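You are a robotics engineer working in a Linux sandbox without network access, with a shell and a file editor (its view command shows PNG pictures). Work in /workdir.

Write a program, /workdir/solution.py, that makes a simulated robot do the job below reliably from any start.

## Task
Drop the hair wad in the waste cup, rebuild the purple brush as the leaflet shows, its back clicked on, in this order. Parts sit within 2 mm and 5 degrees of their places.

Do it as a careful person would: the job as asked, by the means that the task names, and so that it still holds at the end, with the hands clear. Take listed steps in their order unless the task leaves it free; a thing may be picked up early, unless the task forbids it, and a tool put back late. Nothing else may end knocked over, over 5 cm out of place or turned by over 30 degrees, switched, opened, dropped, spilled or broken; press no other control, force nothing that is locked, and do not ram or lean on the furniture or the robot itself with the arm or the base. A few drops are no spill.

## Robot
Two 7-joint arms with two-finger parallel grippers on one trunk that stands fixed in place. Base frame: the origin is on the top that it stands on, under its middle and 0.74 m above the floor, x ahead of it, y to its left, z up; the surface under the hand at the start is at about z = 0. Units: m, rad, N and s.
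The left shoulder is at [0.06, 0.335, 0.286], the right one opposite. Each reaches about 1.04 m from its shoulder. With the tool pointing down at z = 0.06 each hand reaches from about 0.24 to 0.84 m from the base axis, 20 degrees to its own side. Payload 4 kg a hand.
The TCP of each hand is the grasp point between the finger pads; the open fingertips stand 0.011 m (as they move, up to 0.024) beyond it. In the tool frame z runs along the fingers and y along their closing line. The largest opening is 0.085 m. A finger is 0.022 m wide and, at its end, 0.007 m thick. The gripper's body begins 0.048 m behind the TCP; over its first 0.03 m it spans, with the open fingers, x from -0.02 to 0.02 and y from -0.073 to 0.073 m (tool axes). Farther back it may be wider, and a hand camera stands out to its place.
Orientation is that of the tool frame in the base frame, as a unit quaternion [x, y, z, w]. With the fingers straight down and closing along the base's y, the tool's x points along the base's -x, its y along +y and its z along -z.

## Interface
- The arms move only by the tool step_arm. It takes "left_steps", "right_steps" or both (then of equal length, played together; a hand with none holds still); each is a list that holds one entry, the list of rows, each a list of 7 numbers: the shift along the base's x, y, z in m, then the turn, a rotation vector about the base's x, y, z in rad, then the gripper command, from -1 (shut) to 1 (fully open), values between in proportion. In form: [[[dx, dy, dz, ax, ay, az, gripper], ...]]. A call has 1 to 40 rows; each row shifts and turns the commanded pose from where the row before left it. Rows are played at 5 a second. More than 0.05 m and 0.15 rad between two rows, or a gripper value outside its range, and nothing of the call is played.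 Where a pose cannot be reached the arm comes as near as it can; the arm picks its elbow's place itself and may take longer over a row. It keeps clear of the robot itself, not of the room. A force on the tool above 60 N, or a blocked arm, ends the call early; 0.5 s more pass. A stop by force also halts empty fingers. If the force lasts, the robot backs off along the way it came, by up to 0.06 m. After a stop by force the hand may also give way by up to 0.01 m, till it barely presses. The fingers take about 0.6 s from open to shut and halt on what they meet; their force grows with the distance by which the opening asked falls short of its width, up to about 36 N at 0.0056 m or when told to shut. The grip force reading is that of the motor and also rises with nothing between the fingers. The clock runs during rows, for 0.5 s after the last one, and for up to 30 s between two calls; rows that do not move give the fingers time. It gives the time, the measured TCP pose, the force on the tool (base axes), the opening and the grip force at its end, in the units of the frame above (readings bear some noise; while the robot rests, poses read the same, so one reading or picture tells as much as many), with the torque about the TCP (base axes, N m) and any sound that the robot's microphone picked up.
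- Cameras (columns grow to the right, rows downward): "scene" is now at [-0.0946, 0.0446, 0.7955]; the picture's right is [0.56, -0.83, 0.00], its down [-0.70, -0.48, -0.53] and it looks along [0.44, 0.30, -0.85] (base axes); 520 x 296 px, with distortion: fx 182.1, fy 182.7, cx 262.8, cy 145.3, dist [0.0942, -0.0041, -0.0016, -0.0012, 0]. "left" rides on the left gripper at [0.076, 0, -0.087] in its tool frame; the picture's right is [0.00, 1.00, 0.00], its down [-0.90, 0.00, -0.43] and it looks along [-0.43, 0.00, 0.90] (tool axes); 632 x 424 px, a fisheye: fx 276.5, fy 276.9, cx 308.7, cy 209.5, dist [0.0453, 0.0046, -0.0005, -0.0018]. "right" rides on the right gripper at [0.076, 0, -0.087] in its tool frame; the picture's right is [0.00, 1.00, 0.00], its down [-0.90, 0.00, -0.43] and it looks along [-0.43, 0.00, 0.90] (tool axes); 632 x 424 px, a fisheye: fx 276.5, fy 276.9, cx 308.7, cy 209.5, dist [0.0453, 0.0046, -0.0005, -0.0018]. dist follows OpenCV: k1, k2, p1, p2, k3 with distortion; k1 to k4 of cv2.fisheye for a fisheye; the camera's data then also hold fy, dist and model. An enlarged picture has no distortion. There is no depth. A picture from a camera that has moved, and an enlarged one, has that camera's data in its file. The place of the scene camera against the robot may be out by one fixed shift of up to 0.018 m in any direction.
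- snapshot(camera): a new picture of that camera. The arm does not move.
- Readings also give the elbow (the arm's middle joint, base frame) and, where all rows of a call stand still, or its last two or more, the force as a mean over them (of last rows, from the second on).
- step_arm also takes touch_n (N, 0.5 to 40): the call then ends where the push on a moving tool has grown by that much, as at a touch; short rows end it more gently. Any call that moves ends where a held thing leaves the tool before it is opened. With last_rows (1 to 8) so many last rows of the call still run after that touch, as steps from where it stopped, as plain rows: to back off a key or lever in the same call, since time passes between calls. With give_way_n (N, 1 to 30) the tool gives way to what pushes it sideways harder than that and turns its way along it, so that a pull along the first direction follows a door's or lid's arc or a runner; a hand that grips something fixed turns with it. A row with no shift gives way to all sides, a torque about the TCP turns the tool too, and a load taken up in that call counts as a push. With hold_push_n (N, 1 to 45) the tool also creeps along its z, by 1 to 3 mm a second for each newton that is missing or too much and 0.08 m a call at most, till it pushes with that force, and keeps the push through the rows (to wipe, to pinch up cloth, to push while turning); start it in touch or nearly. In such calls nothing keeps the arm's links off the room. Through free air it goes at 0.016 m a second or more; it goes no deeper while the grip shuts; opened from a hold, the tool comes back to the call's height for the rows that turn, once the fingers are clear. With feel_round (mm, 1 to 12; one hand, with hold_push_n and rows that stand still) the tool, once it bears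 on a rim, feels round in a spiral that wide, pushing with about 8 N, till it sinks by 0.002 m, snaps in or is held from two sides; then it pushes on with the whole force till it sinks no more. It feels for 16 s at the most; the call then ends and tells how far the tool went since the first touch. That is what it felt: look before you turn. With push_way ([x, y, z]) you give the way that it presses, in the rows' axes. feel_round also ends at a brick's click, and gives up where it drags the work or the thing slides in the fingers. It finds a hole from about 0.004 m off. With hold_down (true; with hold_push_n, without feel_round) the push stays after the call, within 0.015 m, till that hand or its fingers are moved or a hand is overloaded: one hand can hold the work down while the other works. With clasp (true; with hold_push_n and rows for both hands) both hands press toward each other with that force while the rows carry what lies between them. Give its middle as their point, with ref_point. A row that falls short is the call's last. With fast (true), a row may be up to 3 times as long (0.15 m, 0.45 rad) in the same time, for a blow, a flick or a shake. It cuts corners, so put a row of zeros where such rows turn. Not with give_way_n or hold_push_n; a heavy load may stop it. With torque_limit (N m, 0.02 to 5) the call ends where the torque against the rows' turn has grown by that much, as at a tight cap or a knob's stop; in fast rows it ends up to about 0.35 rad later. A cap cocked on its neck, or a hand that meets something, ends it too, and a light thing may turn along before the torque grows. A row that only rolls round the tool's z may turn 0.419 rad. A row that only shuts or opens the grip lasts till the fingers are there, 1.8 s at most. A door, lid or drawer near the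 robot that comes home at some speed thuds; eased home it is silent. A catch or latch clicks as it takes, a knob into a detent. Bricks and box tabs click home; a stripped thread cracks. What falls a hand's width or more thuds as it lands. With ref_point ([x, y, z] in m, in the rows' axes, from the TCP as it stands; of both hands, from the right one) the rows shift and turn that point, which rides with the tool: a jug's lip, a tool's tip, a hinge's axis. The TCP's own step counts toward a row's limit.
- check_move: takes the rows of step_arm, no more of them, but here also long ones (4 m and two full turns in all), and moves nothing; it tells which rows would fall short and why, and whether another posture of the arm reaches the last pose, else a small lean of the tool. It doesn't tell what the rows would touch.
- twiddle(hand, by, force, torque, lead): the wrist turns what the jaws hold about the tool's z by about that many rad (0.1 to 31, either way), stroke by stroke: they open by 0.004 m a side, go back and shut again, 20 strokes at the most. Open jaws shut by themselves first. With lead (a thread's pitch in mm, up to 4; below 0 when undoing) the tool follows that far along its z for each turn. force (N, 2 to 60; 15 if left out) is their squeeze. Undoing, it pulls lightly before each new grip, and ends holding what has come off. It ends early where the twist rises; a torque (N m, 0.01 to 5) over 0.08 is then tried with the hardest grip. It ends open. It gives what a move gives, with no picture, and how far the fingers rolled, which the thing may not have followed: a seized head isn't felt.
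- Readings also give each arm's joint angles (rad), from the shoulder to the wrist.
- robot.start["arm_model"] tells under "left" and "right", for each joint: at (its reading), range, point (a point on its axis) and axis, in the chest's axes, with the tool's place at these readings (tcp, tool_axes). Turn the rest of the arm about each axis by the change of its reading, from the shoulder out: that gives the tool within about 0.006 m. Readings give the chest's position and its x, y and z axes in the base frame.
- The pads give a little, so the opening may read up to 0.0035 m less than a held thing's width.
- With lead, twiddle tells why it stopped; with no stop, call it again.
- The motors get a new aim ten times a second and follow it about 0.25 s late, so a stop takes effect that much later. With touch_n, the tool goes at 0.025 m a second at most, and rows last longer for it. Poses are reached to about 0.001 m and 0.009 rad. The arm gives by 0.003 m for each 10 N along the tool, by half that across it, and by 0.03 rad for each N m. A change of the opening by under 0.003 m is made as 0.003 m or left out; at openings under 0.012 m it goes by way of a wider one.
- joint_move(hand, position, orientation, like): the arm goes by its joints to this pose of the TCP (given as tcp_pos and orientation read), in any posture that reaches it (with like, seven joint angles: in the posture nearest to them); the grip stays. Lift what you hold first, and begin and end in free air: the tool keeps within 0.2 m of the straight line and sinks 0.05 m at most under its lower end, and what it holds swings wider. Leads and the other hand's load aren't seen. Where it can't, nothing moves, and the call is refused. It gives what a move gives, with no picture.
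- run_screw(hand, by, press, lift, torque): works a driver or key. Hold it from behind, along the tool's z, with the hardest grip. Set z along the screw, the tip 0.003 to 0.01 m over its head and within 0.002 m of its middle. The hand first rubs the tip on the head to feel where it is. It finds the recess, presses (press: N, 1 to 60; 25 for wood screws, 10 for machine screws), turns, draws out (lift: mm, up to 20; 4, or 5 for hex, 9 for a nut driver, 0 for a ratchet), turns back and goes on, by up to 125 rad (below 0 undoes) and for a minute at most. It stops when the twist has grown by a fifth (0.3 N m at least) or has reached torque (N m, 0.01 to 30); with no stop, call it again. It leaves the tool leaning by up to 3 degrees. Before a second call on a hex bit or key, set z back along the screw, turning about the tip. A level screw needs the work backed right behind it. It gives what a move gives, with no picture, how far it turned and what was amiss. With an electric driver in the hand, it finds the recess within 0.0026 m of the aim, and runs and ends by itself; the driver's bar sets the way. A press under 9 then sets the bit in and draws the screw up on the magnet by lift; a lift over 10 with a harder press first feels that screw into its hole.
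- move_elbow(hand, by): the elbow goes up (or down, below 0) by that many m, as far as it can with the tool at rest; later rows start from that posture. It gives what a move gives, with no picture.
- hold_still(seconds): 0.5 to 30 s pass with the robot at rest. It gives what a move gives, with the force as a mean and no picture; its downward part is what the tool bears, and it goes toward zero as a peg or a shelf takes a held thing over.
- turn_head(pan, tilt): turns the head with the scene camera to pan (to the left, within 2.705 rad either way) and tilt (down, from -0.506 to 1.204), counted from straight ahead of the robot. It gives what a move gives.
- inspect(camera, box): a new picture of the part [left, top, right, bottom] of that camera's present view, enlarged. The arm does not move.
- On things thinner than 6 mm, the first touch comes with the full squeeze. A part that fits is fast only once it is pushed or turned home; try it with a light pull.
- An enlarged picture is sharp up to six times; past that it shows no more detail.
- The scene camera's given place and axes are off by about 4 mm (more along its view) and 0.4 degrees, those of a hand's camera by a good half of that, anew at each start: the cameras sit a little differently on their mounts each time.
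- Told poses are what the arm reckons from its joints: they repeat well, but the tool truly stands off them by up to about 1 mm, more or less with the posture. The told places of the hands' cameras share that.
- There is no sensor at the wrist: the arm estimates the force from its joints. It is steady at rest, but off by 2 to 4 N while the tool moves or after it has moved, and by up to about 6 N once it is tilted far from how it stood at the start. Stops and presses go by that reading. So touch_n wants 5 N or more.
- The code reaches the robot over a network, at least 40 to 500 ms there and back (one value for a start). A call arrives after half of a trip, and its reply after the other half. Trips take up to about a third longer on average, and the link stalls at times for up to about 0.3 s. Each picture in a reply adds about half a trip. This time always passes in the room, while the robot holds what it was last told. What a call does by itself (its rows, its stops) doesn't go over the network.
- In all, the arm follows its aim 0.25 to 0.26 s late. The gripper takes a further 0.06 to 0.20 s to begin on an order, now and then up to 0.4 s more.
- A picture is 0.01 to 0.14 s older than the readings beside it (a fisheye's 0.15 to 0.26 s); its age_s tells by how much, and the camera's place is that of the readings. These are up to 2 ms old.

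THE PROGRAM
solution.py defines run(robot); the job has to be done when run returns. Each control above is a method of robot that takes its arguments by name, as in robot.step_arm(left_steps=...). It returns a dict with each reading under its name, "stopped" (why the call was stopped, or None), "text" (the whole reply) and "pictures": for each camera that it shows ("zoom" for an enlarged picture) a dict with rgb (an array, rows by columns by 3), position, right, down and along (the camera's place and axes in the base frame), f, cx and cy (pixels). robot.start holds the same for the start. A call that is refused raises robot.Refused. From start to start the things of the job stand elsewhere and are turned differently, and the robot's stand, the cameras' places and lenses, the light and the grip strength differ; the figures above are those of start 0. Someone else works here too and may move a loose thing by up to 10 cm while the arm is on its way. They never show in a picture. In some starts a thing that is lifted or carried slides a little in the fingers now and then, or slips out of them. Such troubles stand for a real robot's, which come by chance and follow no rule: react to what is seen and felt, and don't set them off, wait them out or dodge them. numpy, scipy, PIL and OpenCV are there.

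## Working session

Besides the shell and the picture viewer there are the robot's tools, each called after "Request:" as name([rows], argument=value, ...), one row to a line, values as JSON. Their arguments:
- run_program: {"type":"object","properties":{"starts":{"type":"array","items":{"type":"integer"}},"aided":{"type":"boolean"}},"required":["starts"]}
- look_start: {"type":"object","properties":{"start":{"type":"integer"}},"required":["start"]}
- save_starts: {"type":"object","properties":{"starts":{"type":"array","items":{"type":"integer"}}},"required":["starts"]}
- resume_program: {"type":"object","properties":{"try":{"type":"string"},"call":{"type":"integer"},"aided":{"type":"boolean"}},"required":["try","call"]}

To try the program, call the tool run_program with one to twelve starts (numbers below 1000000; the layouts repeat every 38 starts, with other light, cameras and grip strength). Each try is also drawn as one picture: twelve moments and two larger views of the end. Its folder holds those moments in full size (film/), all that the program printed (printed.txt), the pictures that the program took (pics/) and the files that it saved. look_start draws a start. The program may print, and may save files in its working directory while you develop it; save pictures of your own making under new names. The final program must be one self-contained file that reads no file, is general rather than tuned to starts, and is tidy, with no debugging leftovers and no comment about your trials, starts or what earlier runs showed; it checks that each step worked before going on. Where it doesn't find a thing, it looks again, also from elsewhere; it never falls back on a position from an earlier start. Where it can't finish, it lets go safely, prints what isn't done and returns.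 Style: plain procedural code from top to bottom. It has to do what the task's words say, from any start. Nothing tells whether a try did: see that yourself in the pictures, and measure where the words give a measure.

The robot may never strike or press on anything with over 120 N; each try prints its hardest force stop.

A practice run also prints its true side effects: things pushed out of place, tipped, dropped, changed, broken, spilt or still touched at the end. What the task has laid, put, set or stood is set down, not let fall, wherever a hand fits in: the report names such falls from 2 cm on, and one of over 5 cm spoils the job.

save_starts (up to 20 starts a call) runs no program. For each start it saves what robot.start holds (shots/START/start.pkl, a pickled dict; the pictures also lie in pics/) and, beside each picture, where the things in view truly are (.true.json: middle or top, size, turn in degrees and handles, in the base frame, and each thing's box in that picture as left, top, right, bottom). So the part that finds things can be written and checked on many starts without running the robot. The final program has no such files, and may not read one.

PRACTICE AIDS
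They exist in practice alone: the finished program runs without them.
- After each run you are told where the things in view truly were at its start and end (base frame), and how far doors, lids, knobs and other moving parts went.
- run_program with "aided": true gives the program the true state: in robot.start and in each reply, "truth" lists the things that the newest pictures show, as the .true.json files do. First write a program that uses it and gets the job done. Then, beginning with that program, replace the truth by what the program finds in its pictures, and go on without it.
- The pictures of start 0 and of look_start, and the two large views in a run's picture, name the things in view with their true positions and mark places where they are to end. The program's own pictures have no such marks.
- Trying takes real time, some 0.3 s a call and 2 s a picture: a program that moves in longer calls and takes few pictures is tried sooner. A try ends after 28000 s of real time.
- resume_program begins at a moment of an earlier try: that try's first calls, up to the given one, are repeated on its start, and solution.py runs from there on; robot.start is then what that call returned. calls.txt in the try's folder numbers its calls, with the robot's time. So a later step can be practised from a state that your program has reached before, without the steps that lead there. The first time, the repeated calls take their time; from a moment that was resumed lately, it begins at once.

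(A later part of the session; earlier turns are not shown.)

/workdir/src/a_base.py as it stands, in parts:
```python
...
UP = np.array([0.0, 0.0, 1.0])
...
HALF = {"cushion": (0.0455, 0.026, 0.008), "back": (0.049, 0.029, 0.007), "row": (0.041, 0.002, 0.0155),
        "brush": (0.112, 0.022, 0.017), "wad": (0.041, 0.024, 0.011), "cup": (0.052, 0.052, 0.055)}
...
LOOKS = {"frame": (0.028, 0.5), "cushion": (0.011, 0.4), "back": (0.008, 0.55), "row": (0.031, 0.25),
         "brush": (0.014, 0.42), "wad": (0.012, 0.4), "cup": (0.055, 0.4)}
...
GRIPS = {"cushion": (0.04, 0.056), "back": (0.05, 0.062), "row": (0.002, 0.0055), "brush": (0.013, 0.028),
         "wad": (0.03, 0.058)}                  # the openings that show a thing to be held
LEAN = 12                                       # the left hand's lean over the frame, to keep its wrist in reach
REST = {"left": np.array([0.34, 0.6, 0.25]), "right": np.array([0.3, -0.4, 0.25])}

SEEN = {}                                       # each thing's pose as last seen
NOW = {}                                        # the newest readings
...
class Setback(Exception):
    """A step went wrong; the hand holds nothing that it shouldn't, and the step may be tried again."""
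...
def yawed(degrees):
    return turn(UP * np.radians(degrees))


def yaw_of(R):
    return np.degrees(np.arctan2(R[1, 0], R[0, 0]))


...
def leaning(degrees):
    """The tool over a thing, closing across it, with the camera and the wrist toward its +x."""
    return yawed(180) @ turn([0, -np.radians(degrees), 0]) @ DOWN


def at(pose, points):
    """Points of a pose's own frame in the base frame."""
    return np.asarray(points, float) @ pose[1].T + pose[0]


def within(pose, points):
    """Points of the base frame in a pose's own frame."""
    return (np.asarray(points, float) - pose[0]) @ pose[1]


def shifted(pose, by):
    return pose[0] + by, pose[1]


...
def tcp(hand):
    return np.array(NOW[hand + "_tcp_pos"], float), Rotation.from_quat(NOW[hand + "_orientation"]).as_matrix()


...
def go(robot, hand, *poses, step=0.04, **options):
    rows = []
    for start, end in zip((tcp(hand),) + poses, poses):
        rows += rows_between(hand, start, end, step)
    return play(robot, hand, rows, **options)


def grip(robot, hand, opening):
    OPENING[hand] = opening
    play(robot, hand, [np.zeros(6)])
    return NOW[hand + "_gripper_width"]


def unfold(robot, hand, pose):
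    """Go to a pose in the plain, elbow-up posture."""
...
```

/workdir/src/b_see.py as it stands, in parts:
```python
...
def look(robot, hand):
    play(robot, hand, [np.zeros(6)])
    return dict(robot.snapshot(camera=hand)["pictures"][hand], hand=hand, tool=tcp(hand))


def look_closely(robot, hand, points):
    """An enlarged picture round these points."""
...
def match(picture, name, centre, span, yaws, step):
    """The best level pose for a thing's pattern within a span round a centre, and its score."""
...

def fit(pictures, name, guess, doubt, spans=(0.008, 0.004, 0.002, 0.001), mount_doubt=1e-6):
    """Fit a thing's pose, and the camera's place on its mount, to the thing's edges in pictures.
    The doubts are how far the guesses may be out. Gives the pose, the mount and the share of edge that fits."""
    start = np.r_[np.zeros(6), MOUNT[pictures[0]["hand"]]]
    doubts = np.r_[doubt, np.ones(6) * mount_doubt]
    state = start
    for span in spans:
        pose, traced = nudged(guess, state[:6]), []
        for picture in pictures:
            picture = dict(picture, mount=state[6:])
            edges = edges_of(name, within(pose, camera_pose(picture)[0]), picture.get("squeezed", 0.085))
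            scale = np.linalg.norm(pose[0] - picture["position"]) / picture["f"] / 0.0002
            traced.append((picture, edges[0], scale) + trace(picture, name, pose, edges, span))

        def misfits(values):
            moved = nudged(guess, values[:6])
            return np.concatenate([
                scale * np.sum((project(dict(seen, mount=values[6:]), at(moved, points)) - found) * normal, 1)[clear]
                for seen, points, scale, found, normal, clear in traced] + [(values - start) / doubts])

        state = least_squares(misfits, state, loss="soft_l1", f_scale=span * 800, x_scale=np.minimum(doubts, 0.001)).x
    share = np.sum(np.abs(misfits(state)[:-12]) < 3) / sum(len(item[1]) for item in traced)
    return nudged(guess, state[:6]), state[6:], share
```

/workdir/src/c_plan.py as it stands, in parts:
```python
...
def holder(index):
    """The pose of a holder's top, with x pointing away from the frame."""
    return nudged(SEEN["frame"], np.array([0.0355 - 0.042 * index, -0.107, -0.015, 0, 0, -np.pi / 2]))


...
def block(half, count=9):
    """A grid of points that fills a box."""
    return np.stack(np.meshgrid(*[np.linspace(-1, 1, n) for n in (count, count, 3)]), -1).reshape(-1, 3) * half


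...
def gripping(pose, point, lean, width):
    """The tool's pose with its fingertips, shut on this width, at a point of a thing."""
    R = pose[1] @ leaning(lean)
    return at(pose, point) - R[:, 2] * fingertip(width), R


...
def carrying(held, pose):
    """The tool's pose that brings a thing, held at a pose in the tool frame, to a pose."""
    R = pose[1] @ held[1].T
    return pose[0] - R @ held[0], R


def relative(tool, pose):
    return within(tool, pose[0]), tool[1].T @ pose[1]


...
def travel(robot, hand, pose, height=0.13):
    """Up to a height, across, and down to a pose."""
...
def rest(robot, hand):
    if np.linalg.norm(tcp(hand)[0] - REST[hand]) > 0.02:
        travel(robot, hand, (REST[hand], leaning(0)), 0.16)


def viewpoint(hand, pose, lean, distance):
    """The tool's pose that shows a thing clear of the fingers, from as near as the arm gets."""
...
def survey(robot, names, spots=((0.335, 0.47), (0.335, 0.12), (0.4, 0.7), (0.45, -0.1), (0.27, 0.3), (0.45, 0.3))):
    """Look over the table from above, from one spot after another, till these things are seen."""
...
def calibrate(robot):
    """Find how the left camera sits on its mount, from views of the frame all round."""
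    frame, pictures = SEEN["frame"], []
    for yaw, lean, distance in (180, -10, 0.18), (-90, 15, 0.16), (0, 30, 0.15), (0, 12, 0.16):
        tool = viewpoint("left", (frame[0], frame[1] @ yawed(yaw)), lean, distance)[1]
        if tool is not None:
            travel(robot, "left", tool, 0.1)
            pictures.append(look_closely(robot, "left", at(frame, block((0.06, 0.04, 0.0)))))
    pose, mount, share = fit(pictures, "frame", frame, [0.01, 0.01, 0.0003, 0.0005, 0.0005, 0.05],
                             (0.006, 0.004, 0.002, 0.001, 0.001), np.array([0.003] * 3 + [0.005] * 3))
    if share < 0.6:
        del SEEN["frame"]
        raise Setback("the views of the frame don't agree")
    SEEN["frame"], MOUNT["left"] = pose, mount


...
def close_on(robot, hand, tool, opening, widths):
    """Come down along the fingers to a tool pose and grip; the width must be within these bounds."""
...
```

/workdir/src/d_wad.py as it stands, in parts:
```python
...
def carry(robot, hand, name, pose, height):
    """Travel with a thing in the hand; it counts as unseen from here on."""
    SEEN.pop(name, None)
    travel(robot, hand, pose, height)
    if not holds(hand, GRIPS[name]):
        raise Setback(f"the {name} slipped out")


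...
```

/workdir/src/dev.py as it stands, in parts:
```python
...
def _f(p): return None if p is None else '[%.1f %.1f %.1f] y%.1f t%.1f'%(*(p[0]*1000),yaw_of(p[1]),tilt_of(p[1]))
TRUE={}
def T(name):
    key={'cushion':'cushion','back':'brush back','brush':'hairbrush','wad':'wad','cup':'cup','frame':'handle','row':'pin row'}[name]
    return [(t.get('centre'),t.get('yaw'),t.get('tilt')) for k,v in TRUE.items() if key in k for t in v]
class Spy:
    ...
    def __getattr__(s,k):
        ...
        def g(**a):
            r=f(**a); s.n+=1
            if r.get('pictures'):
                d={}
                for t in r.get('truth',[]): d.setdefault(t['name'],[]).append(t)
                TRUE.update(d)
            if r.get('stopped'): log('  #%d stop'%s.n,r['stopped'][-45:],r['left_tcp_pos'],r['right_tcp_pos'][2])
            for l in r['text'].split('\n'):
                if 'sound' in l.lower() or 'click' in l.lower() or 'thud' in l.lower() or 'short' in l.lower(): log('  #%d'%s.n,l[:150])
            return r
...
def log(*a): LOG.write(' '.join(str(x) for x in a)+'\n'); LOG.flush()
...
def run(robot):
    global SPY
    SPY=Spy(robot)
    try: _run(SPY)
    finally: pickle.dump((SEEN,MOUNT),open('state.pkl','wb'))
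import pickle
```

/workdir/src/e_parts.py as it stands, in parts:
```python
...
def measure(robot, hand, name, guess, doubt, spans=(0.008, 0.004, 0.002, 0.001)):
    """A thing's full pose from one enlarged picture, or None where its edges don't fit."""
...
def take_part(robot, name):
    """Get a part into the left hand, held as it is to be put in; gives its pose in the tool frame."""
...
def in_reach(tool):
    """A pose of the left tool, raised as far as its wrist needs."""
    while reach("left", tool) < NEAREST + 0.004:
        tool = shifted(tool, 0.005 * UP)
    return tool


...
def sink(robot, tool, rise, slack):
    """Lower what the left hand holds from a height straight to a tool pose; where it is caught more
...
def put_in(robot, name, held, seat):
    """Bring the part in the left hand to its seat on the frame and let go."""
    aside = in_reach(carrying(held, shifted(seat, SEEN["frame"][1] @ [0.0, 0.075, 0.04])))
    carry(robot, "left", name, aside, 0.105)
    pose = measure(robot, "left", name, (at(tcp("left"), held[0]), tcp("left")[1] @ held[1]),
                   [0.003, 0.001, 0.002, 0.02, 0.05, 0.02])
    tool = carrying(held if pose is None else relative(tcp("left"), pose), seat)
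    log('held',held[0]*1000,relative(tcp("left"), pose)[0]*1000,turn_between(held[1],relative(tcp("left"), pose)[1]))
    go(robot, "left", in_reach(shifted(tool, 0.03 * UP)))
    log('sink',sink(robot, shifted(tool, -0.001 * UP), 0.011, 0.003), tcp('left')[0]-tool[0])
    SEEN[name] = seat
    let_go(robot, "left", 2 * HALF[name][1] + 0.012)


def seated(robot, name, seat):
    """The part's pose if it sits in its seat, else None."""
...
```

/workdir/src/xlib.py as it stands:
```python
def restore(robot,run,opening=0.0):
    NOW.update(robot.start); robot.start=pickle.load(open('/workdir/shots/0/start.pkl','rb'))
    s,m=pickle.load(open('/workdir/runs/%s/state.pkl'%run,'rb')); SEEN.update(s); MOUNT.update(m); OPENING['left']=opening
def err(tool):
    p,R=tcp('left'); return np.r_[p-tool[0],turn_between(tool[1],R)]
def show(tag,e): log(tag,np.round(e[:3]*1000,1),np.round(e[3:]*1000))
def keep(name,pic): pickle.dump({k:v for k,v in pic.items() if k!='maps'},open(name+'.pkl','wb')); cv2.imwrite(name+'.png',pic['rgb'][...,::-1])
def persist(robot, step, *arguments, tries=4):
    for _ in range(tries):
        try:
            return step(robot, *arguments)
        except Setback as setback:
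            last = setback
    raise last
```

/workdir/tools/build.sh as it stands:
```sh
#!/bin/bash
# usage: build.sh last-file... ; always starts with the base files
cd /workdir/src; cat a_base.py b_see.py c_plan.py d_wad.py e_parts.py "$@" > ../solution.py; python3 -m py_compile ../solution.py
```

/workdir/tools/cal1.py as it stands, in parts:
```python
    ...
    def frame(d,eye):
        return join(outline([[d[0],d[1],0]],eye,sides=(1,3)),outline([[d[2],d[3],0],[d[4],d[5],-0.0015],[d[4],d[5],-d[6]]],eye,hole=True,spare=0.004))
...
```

```bash
cd /workdir; grep -v stop runs/017*/log.txt | cut -c1-190
```

```text
[352.3 504.8 42.8] y0.5 t0.0
#8 t248 close_on left [357.5 504.9 59.6] y0.4 t168.1 w0.0036
try 0 0 e0 [0.4 0.6] end [ 0.2 -0.5 11.1] [-1.6, 0.0, 0.5] ([0.244, 0.471, 0.064], 91.0, 1) ([0.244, 0.47, 0.045], 91.0, 1)
try 0 0.6 e0 [0.3 0.3] end [ 0.8  0.  10. ] [1.0, -1.1, -0.3] ([0.243, 0.47, 0.064], 90.0, 1) ([0.243, 0.47, 0.044], 90.0, 1)
try 0 -0.6 e0 [-0.2  0.1] end [-0.1  0.4  9.5] [-0.6, 0.1, 1.9] ([0.244, 0.47, 0.065], 91.0, 1) ([0.244, 0.471, 0.043], 90.0, 0)
try 0 1.2 e0 [0.2 0. ] end [ 0.4  0.3 10.6] [-0.9, -0.4, 1.0] ([0.242, 0.47, 0.064], 90.0, 1) ([0.243, 0.471, 0.044], 90.0, 0)
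try 0 -1.2 e0 [0.1 0.2] end [ 0.5  0.4 25.9] [-1.1, -0.2, 1.5] ([0.245, 0.471, 0.065], 90.0, 0) ([0.245, 0.471, 0.059], 90.0, 1)
try 0 1.7 e0 [-0.   0.4] end [0.5 0.7 9.7] [0.4, -0.8, 2.1] ([0.241, 0.471, 0.064], 90.0, 1) ([0.242, 0.471, 0.043], 90.0, 0)
try 0 -1.7 e0 [-0.  0.] end [-0.   0.5 25.9] [0.8, -1.5, 2.2] ([0.245, 0.47, 0.065], 91.0, 0) ([0.245, 0.471, 0.059], 91.0, 0)
try 1 0 e0 [-0.  -0.4] end [ 0.7  0.9 25.4] [-0.1, 1.2, -2.3] ([0.243, 0.471, 0.064], 91.0, 0) ([0.244, 0.472, 0.059], 91.0, 0)
try -1 0 e0 [-0.1 -0.1] end [-0.1  0.3  9.1] [-1.1, -0.9, 0.2] ([0.244, 0.469, 0.065], 91.0, 0) ([0.244, 0.469, 0.043], 91.0, 0)
try 2 0 e0 [-0.1 -0.4] end [ 0.   0.6 25.9] [1.2, 0.2, 1.0] ([0.243, 0.472, 0.064], 90.0, 0) ([0.243, 0.473, 0.059], 90.0, 0)
try -2 0 e0 [-0.4 -0.1] end [ 0.6  0.4 10.2] [0.5, -1.6, 1.6] ([0.243, 0.468, 0.065], 90.0, 0) ([0.244, 0.469, 0.044], 90.0, 0)
try 3 0 e0 [ 0.4 -0.1] end [ 0.5  0.5 25.8] [-1.0, -0.6, 2.7] ([0.244, 0.473, 0.064], 90.0, 0) ([0.244, 0.474, 0.059], 90.0, 0)
try -3 0 e0 [-0.1  0.3] end [-0.1  1.1  9.7] [0.4, -0.1, 0.1] ([0.243, 0.468, 0.064], 90.0, 0) ([0.244, 0.468, 0.043], 90.0, 0)
try 0 2.15 e0 [ 0.  -0.6] end [ 0.2  0.2 19.3] [-0.3, -0.2, 0.4] ([0.242, 0.47, 0.064], 91.0, 0) ([0.241, 0.471, 0.053], 91.0, 1)
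```

```bash
cd /workdir
python3 - <<'E'
s=open('src/e_parts.py').read()
a=s.index("    log('held'"); b=s.index("    SEEN[name] = seat")
s=s[:a]+'''    go(robot, "left", in_reach(shifted(tool, 0.03 * UP)))
    sink(robot, shifted(tool, -0.001 * UP), 0.011, 0.003 if name == "cushion" else 0.006)
'''+s[b:]
s+='''def fit_cushion(robot):
    seat = SEEN["frame"]
    put_in(robot, "cushion", take_part(robot, "cushion"), seat)
    pose = seated(robot, "cushion", seat)
    if pose is None:
        raise Setback("the cushion does not sit in the frame")
    SEEN["cushion"] = measure(robot, "left", "cushion", seat, [0.002, 0.002, 0.0002, 0.001, 0.001, 0.02], (0.002, 0.001))


def press(robot, point, force):
    """Press straight down with the shut fingertips; tells whether a click was heard."""
    grip(robot, "left", 0.0)
    tool = gripping((point, SEEN["frame"][1]), [-0.0108, 0.0, 0.0023], LEAN, 0.0)
    travel(robot, "left", shifted(tool, 0.015 * UP), 0.0)
    go(robot, "left", shifted(tool, -0.014 * UP), step=0.001, touch_n=force)
    log(NOW['text'][:60],[k for k in NOW if 'left' not in k and 'right' not in k],NOW['left_force'],tcp('left')[0]-tool[0])
    heard = "click" in NOW["text"]
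    go(robot, "left", shifted(tool, 0.02 * UP), step=0.01)
    return heard


def fit_back(robot):
    seat = shifted(SEEN["frame"], HALF["back"][2] * UP)
    put_in(robot, "back", take_part(robot, "back"), seat)
    log(seated(robot, "back", seat))
    log(press(robot, at(seat, [0, 0, 0.007]), 35))
    grip(robot, "left", 0.085)
    log(seated(robot, "back", seat))


'''
open('src/e_parts.py','w').write(s)
E
cat > src/f_rows.py <<'E'
# ---------------------------------------------------------------- the pin rows

def slot(index):
    """The pose of the top of a row that sits in a slot; the first slot is the nearest to the robot."""
    return shifted(SEEN["cushion"], SEEN["cushion"][1] @ [0.0, 0.0043 * (4.5 - index), 0.008])


def take_row(robot, index):
    """Take the row out of a holder; gives its pose in the tool frame."""
    expected = shifted(holder(index), 0.018 * UP)
    grip(robot, "left", 0.02)
    travel(robot, "left", in_reach(gripping(expected, [0.02, 0.0, 0.03], LEAN, 0.004)), 0.09)
    yaws = yaw_of(expected[1]) + np.arange(-3, 3.1, 0.5)
    score, row = match(look(robot, "left"), "row", expected[0], 0.006, yaws, 0.0004)
    log('row',index,round(score,2),_f(row))
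    if score < LOOKS["row"][1]:
        return None
    tool = gripping(row, [0.0, 0.0, -0.005], LEAN, 0.004)
    close_on(robot, "left", tool, 0.02, GRIPS["row"])
    reached = within(row, tcp("left")[0] + row[0] - tool[0]) * [1, 0, 1]
    go(robot, "left", shifted(tool, 0.025 * UP), step=0.01)
    return relative(shifted(tool, row[1] @ reached), row)


def fit_row(robot, index):
    held = take_row(robot, index)
    tool = carrying(held, slot(index))
    carry(robot, "left", "row", shifted(tool, 0.04 * UP), 0.11)
    pts=lambda: at(tcp('left'),at(held,[[.041,0,0],[-.041,0,0],[.037,0,-.031]]))
    keep('a%d'%index,dict(look_closely(robot,'left',pts()),held=held)); p=at(tcp('left'),at(held,[0,0,-.0155])); log('  inhand',np.round(p*1000,1),near(p))
    ok=sink(robot, shifted(tool, 0.010 * UP), 0.021, 0.005)
    grip(robot, "left", 0.012)
    go(robot, "left", shifted(tool, 0.03 * UP), step=0.01)
    travel(robot, "left", in_reach(gripping(SEEN["cushion"], [0.04, 0.035, 0.05], LEAN, 0.004)), 0.0)
    keep('v%d'%index,dict(look_closely(robot,'left',at(SEEN['cushion'],block((.05,.03,.01)))),cushion=SEEN['cushion'])); log('  placed',ok,np.round(slot(index)[0]*1000,1),near(slot(index)[0]-.0155*UP),T('cushion'))


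E
cat >> src/xlib.py <<'E'
def near(p): return min(T('row'),key=lambda t:np.linalg.norm(np.array(t[0])-p)) if T('row') else None
E
cat > src/x5.py <<'E'
def run(robot):
    NOW.update(robot.start)
    unfold(robot,'right',(REST['right'],leaning(0)))
    unfold(robot,'left',(np.array([0.335,0.47,0.30]),leaning(0)))
    survey(robot,['frame','brush','cup','cushion','back'])
    calibrate(robot)
    home=[]
    persist(robot,bin_wad,home,tries=3)
    persist(robot,return_brush,home[0],tries=3)
    persist(robot,fit_cushion,tries=3)
    for i in range(10):
        try: fit_row(robot,i)
        except Setback as e: log('ROW',i,e); keep('lost%d'%i,look(robot,'left')); log(T('row'))
    persist(robot,fit_back,tries=2)
    grip(robot,'left',.085); rest(robot,'left')
E
sed -i 's/cat a_base.py b_see.py c_plan.py d_wad.py e_parts.py/cat a_base.py b_see.py c_plan.py d_wad.py e_parts.py f_rows.py/' tools/build.sh; tools/build.sh xlib.py x5.py dev.py
```

```text
(no output)
```

Request:
run_program(starts=[1], aided=true)

```text
start 1: the program ran to its end; ended at 530 s after 358 calls; force stops 0; side effects: none; picture: runs/018_start1/film.png
truly, at the start (base frame, m): hair wad middle [0.413, 0.543, 0.051], turned 0.0 degrees; waste cup top [0.38, 0.673, 0.016], turned -90.0 degrees; red brush cushion middle [0.243, 0.199, 0.02], turned -89.0 degrees; pin row middle [0.402, 0.455, 0.027], turned 0.0 degrees; pin row middle [0.402, 0.413, 0.027], turned 0.0 degrees; pin row middle [0.402, 0.371, 0.027], turned 0.0 degrees; pin row middle [0.402, 0.329, 0.027], turned 0.0 degrees; pin row middle [0.402, 0.287, 0.027], turned 0.0 degrees; pin row middle [0.402, 0.245, 0.027], turned 0.0 degrees; pin row middle [0.402, 0.203, 0.027], turned 0.0 degrees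; pin row middle [0.402, 0.161, 0.027], turned 0.0 degrees; pin row middle [0.402, 0.119, 0.027], turned 0.0 degrees; pin row middle [0.402, 0.077, 0.027], turned 0.0 degrees; purple brush back middle [0.251, 0.055, 0.019], turned -120.0 degrees; yellow t-shirt middle [0.203, -0.185, 0.035], its own corners (two of the hem, then the upper outer ends) [[0.123, -0.179, 0.002], [0.202, -0.159, 0.001], [0.221, -0.283, 0.001], [0.143, -0.112, 0.003]], the middle of its top edge [0.296, -0.237, 0.002], 18% lying open; hairbrush middle [0.34, 0.543, 0.029], turned 0.0 degrees
truly, at the end (base frame, m): hair wad middle [0.381, 0.668, 0.027], turned 4.0 degrees; purple brush back middle [0.294, 0.42, 0.047], turned -90.0 degrees; waste cup middle [0.38, 0.672, 0.042], turned -90.0 degrees; hairbrush middle [0.339, 0.544, 0.029], turned 1.0 degrees; yellow t-shirt middle [0.203, -0.185, 0.035], its own corners (two of the hem, then the upper outer ends) [[0.123, -0.179, 0.002], [0.202, -0.159, 0.001], [0.221, -0.283, 0.001], [0.143, -0.112, 0.003]], the middle of its top edge [0.296, -0.237, 0.002], 18% lying open; brush board middle [0.349, 0.374, 0.023], turned -90.0 degrees; purple brush handle middle [0.294, 0.355, 0.043], turned -90.0 degrees; brush leaflet middle [0.615, 0.421, 0.133], turned -98.0 degrees
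```

```bash
cd /workdir; grep -v "close_on left \[40" runs/018*/log.txt | cut -c1-200
```

```text
#5 t18 search frame [296.0 419.0 40.0] y89.0 t0.0 s0.76 T[([0.295, 0.355, 0.043], -90.0, 0)]
#5 t18 search brush [340.0 540.0 26.0] y0.0 t0.0 s0.66 T[([0.34, 0.543, 0.029], 0.0, 0)]
#5 t18 search cup [380.0 674.0 67.0] y0.0 t0.0 s0.96 T[(None, -90.0, None)]
#5 t18 search cushion [244.0 195.0 23.0] y89.0 t0.0 s0.78 T[([0.243, 0.199, 0.02], -89.0, 0)]
#5 t18 search back None s0.43 T[([0.251, 0.055, 0.019], -120.0, 0)]
#8 t23 search back [251.0 53.0 20.0] y60.0 t0.0 s0.82 T[([0.251, 0.055, 0.019], -120.0, 0)]
#20 t40 fit frame [294.9 419.7 39.3] y88.7 t0.0 share 0.96 [  1.2  -1.6   1.1  -6.  -16.9  19.2] T[([0.295, 0.355, 0.043], -90.0, 0)]
#23 t45 search brush [339.0 544.0 26.0] y-1.0 t0.0 s0.69 T[([0.34, 0.543, 0.029], 0.0, 0)]
#25 t47 wad_on True 0.78
#28 t53 free_spot [ 0.464 -0.084  0.   ]
#31 t60 search brush [339.0 544.0 26.0] y0.0 t0.0 s0.69 T[([0.34, 0.543, 0.029], 0.0, 0)]
#35 t67 close_on left [327.0 544.5 40.3] y-0.0 t179.7 w0.0196
  #38 stop  the row's line, as far along as the tool got [0.4517, -0.0837, 0.0282] 0.2501
#43 t82 search brush [464.7 -82.2 14.0] y0.0 t0.0 s0.67 T[([0.465, -0.084, 0.017], 0.0, 0)]
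#48 t96 close_on right [443.2 -82.6 31.6] y179.9 t155.0 w0.0196
#52 t103 close_on left [537.7 -82.7 49.9] y0.1 t179.8 w0.0484
#60 t123 search cup [379.0 674.0 67.0] y0.0 t0.0 s0.69 T[(None, -90.0, None)]
#67 t130 search cup [378.0 674.0 67.0] y0.0 t0.0 s0.60 T[(None, -90.0, None)]
#69 t132 wad_in_cup True T[([0.381, 0.669, 0.027], 4.0, 2)]
#72 t138 search brush [465.7 -81.2 14.0] y-2.0 t0.0 s0.67 T[([0.465, -0.083, 0.017], 0.0, 0)]
#76 t145 close_on left [453.9 -80.2 29.4] y-1.7 t179.9 w0.0196
  #79 stop  the row's line, as far along as the tool got [0.3277, 0.5452, 0.0412] 0.2511
#84 t161 search brush [339.0 546.0 26.0] y1.0 t0.0 s0.69 T[([0.339, 0.545, 0.029], 1.0, 0)]
#87 t166 search cushion [244.0 200.0 23.0] y89.0 t0.0 s0.83 T[([0.243, 0.199, 0.02], -89.0, 0)]
#89 t167 fit cushion [243.3 198.7 19.0] y89.5 t0.5 share 1.00  T[([0.243, 0.199, 0.02], -89.0, 0)]
#89 t167 lying [243.3 198.7 20.4] y89.5 t0.5
#93 t174 close_on left [244.2 194.9 44.3] y-90.4 t167.4 w0.0448
#98 t183 fit cushion [219.1 419.2 77.4] y87.3 t1.0 share 0.96  T[([0.22, 0.42, 0.078], 89.0, 1)]
#106 t192 fit cushion [293.7 419.8 39.6] y88.8 t1.4 share 0.84  T[([0.295, 0.42, 0.04], 90.0, 0)]
#108 t193 fit cushion [293.7 420.2 39.6] y88.8 t0.5 share 0.89  T[([0.295, 0.42, 0.04], 90.0, 0)]
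row 0 0.56 [401.4 456.0 42.3] y-1.3 t0.0
  inhand [274.9 421.4  72.1] ([0.275, 0.422, 0.072], 89.0, 1)
  #122 stop  the row's line, as far along as the tool got [0.2749, 0.4255, 0.0917] 0.2511
  #124 stop  the row's line, as far along as the tool got [0.2745, 0.4257, 0.0915] 0.2511
  #126 stop  the row's line, as far along as the tool got [0.2741, 0.4255, 0.0914] 0.2511
  placed True [274.4 420.7  47.6] ([0.275, 0.42, 0.032], 90.0, 0) [([0.295, 0.42, 0.04], 89.0, 0)]
row 1 0.51 [401.7 414.4 42.3] y-1.8 t0.0
  inhand [279.7 420.1  71.9] ([0.28, 0.421, 0.072], 89.0, 2)
  placed True [278.7 420.6  47.6] ([0.28, 0.421, 0.032], 89.0, 0) [([0.295, 0.42, 0.04], 90.0, 0)]
row 2 0.43 [401.6 372.4 42.3] y-1.8 t0.0
  inhand [283.3 420.9  72. ] ([0.284, 0.422, 0.073], 88.0, 1)
  placed True [283.  420.5  47.6] ([0.284, 0.421, 0.032], 90.0, 0) [([0.295, 0.42, 0.04], 90.0, 0)]
row 3 0.36 [402.2 330.5 42.3] y-1.8 t0.0
  inhand [287.6 419.5  71.6] ([0.288, 0.42, 0.072], 89.0, 3)
  placed True [287.3 420.4  47.6] ([0.289, 0.421, 0.032], 89.0, 0) [([0.295, 0.42, 0.04], 89.0, 0)]
row 4 0.35 [400.9 287.7 42.3] y-2.8 t0.0
  inhand [290.4 420.6  70.3] ([0.291, 0.422, 0.071], 89.0, 1)
  placed True [291.6 420.3  47.6] ([0.292, 0.421, 0.032], 89.0, 0) [([0.294, 0.421, 0.04], 89.0, 0)]
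row 5 0.42 [399.2 246.1 42.3] y-2.3 t0.0
  inhand [295.1 420.2  70.9] ([0.296, 0.421, 0.071], 89.0, 1)
  placed True [295.9 420.2  47.6] ([0.297, 0.421, 0.032], 89.0, 0) [([0.294, 0.421, 0.04], 89.0, 0)]
row 6 0.46 [398.6 204.1 42.4] y-1.8 t0.0
  inhand [299.3 420.4  72.2] ([0.3, 0.423, 0.073], 89.0, 3)
  placed True [300.2 420.1  47.6] ([0.301, 0.422, 0.032], 90.0, 0) [([0.295, 0.421, 0.04], 90.0, 0)]
row 7 0.5 [399.3 162.1 42.4] y-1.8 t0.0
  inhand [304.8 419.4  71.6] ([0.305, 0.419, 0.072], 89.0, 2)
  placed True [304.5 420.   47.6] ([0.305, 0.42, 0.032], 89.0, 0) [([0.294, 0.421, 0.04], 89.0, 0)]
row 8 0.54 [398.8 120.1 42.4] y-1.8 t0.0
  inhand [308.  419.9  71.5] ([0.308, 0.419, 0.072], 89.0, 1)
  placed True [308.8 419.9  47.6] ([0.309, 0.42, 0.032], 89.0, 0) [([0.294, 0.42, 0.04], 89.0, 0)]
row 9 0.65 [398.6 77.7 42.4] y-1.8 t0.0
  inhand [311.9 420.4  72. ] ([0.312, 0.42, 0.072], 89.0, 1)
  placed True [313.  419.8  47.6] ([0.313, 0.419, 0.032], 89.0, 0) [([0.294, 0.42, 0.04], 89.0, 0)]
#314 t473 search back [246.0 56.0 20.0] y58.0 t0.0 s0.92 T[([0.247, 0.056, 0.019], -120.0, 0)]
#316 t474 fit back [246.0 55.1 17.3] y58.4 t1.9 share 1.00  T[([0.247, 0.056, 0.019], -120.0, 0)]
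#316 t474 lying [246.0 55.1 20.1] y58.4 t1.9
#320 t481 close_on left [247.3 58.5 37.8] y58.3 t170.2 w0.0584
#325 t488 fit back [219.7 423.6 90.5] y88.4 t0.2 share 0.87  T[([0.22, 0.422, 0.09], -90.0, 2)]
  #329 stop  the row's line, as far along as the tool got [0.2948, 0.4218, 0.073] 0.2511
  #332 stop  the row's line, as far along as the tool got [0.2955, 0.4208, 0.0741] 0.2511
  #334 stop  the row's line, as far along as the tool got [0.2942, 0.4222, 0.0728] 0.2511
  #340 stop  the row's line, as far along as the tool got [0.295, 0.4211, 0.0709] 0.2511
  #343 stop  the row's line, as far along as the tool got [0.2941, 0.4224, 0.0672] 0.2511
#348 t512 fit back [292.9 422.8 48.0] y88.3 t1.2 share 0.78  T[([0.294, 0.42, 0.048], -90.0, 0)]
None
  #351 stop  the row's line, as far along as the tool got [0.2951, 0.4139, 0.0793] 0.2511
clock: 520.9
left_tcp_pos: [0.2951, 0.4139, 0.0793]
left_ori ['stopped', 'text', 'clock', 'chest position', 'chest axes', 'head pan, tilt', 'truth', 'pictures', 'arm_model', 'heard'] [0.0, -0.3, 1.6] [3.77052434e-04 7.11939668e-05 5.50929936e-04]
False
#356 t525 fit back [292.7 422.0 46.8] y88.4 t1.2 share 0.87  T[([0.294, 0.42, 0.047], -90.0, 0)]
None
```

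View /workdir/runs/018_start1/film.png

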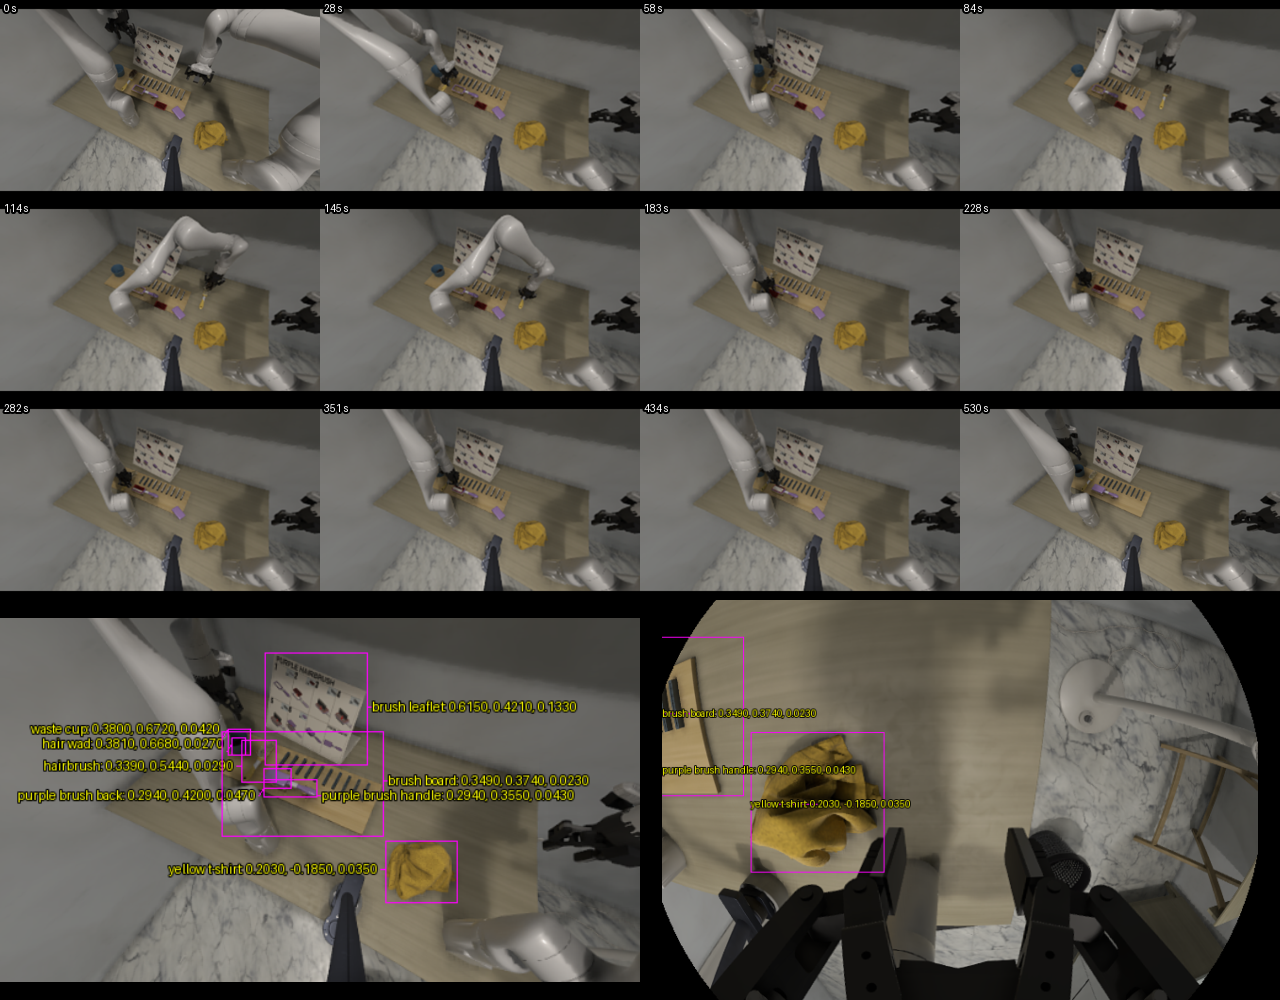

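```bash
cd /workdir; python3 - <<'E'
s=open('src/c_plan.py').read()
a=s.index("    for yaw, lean, distance in (180"); b=s.index("    if share < 0.6:")
s=s[:a]+'''    for yaw, lean, distance, aside in (180, -10, 0.18, 0.0), (-90, 15, 0.17, -0.085), (-90, 15, 0.17, 0.085), (0, LEAN, 0.15, 0.0):
        tool = viewpoint("left", (at(frame, [aside, 0.0, 0.0]), frame[1] @ yawed(yaw)), lean, distance)[1]
        if tool is not None:
            travel(robot, "left", tool, 0.1)
            pictures.append(look_closely(robot, "left", at(frame, block((0.06, 0.04, 0.0)))))
    pose, mount, share = fit(pictures, "frame", frame, [0.01, 0.01, 0.0003, 0.001, 0.001, 0.05],
                             (0.006, 0.004, 0.002, 0.001, 0.001), np.array([0.003] * 3 + [0.004] * 3))
'''+s[b:]
open('src/c_plan.py','w').write(s)
s=open('src/b_see.py').read()
s=s.replace("+ [(values - start) / doubts])","+ [5 * (values - start) / doubts])")
s=s.replace('''        state = least_squares(misfits, state, loss="soft_l1", f_scale=span * 800, x_scale=np.minimum(doubts, 0.001)).x
    share = np.sum(np.abs(misfits(state)[:-12]) < 3) / sum(len(item[1]) for item in traced)''','''        state = least_squares(lambda values: np.r_[softened(misfits(values), span), (values - start) / doubts],
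                              state, x_scale=np.minimum(doubts, 0.001)).x
    share = np.sum(np.abs(misfits(state)) < 0.0006) / sum(len(item[1]) for item in traced)''')
s=s.replace("for seen, points, scale, found, normal, clear in traced] + [5 * (values - start) / doubts])","for seen, points, scale, found, normal, clear in traced])")
s=s.replace('''/ picture["f"] / 0.0002''','''/ picture["f"]''')
s=s.replace('''def fit(pictures,''','''def softened(misfits, span):
    """Misfits in units of their doubt, the large ones toned down. A whole edge is good to about 0.2 mm."""
    return misfits / (1 + (6 * misfits / span) ** 2) ** 0.25 / 0.001


def fit(pictures,''')
open('src/b_see.py','w').write(s)
s=open('src/dev.py').read()
s=s.replace('''                TRUE.update(d)
''','''                for k,v in d.items():
                    if k!='pin row' and k in TRUE and 'centre' in v[0] and 'centre' in TRUE[k][0] and np.abs(np.array(v[0]['centre'])-TRUE[k][0]['centre']).max()>0.0015: log('   moved #%d'%s.n,k,TRUE[k][0]['centre'],v[0]['centre'],v[0].get('yaw'),v[0].get('tilt'))
                TRUE.update(d)
            if r.get('heard'): log('  #%d heard'%s.n,r['heard'])
''').replace('''            r=f(**a); s.n+=1
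''','''            t0=time.time(); r=f(**a); s.n+=1; WALL[k]=WALL.get(k,0)+time.time()-t0
''').replace("TRUE={}","TRUE={}; WALL={}").replace("    finally: pickle","    finally: log('wall',{k:round(v) for k,v in WALL.items()},'cpu',round(time.process_time())); pickle")
s=s.replace("r['stopped'][-45:]","r['stopped'][28:70]")
open('src/dev.py','w').write(s)
E
sed -i 's/"right": np.array(\[0.3, -0.4, 0.25\])/"right": np.array([0.32, -0.36, 0.25])/' src/a_base.py
cat > src/x6.py <<'E'
def run(robot):
    NOW.update(robot.start)
    unfold(robot,'right',(REST['right'],leaning(0)))
    unfold(robot,'left',(np.array([0.335,0.47,0.30]),leaning(0)))
    survey(robot,['frame'])
    calibrate(robot)
E
tools/build.sh xlib.py x6.py dev.py
```

```text
(no output)
```

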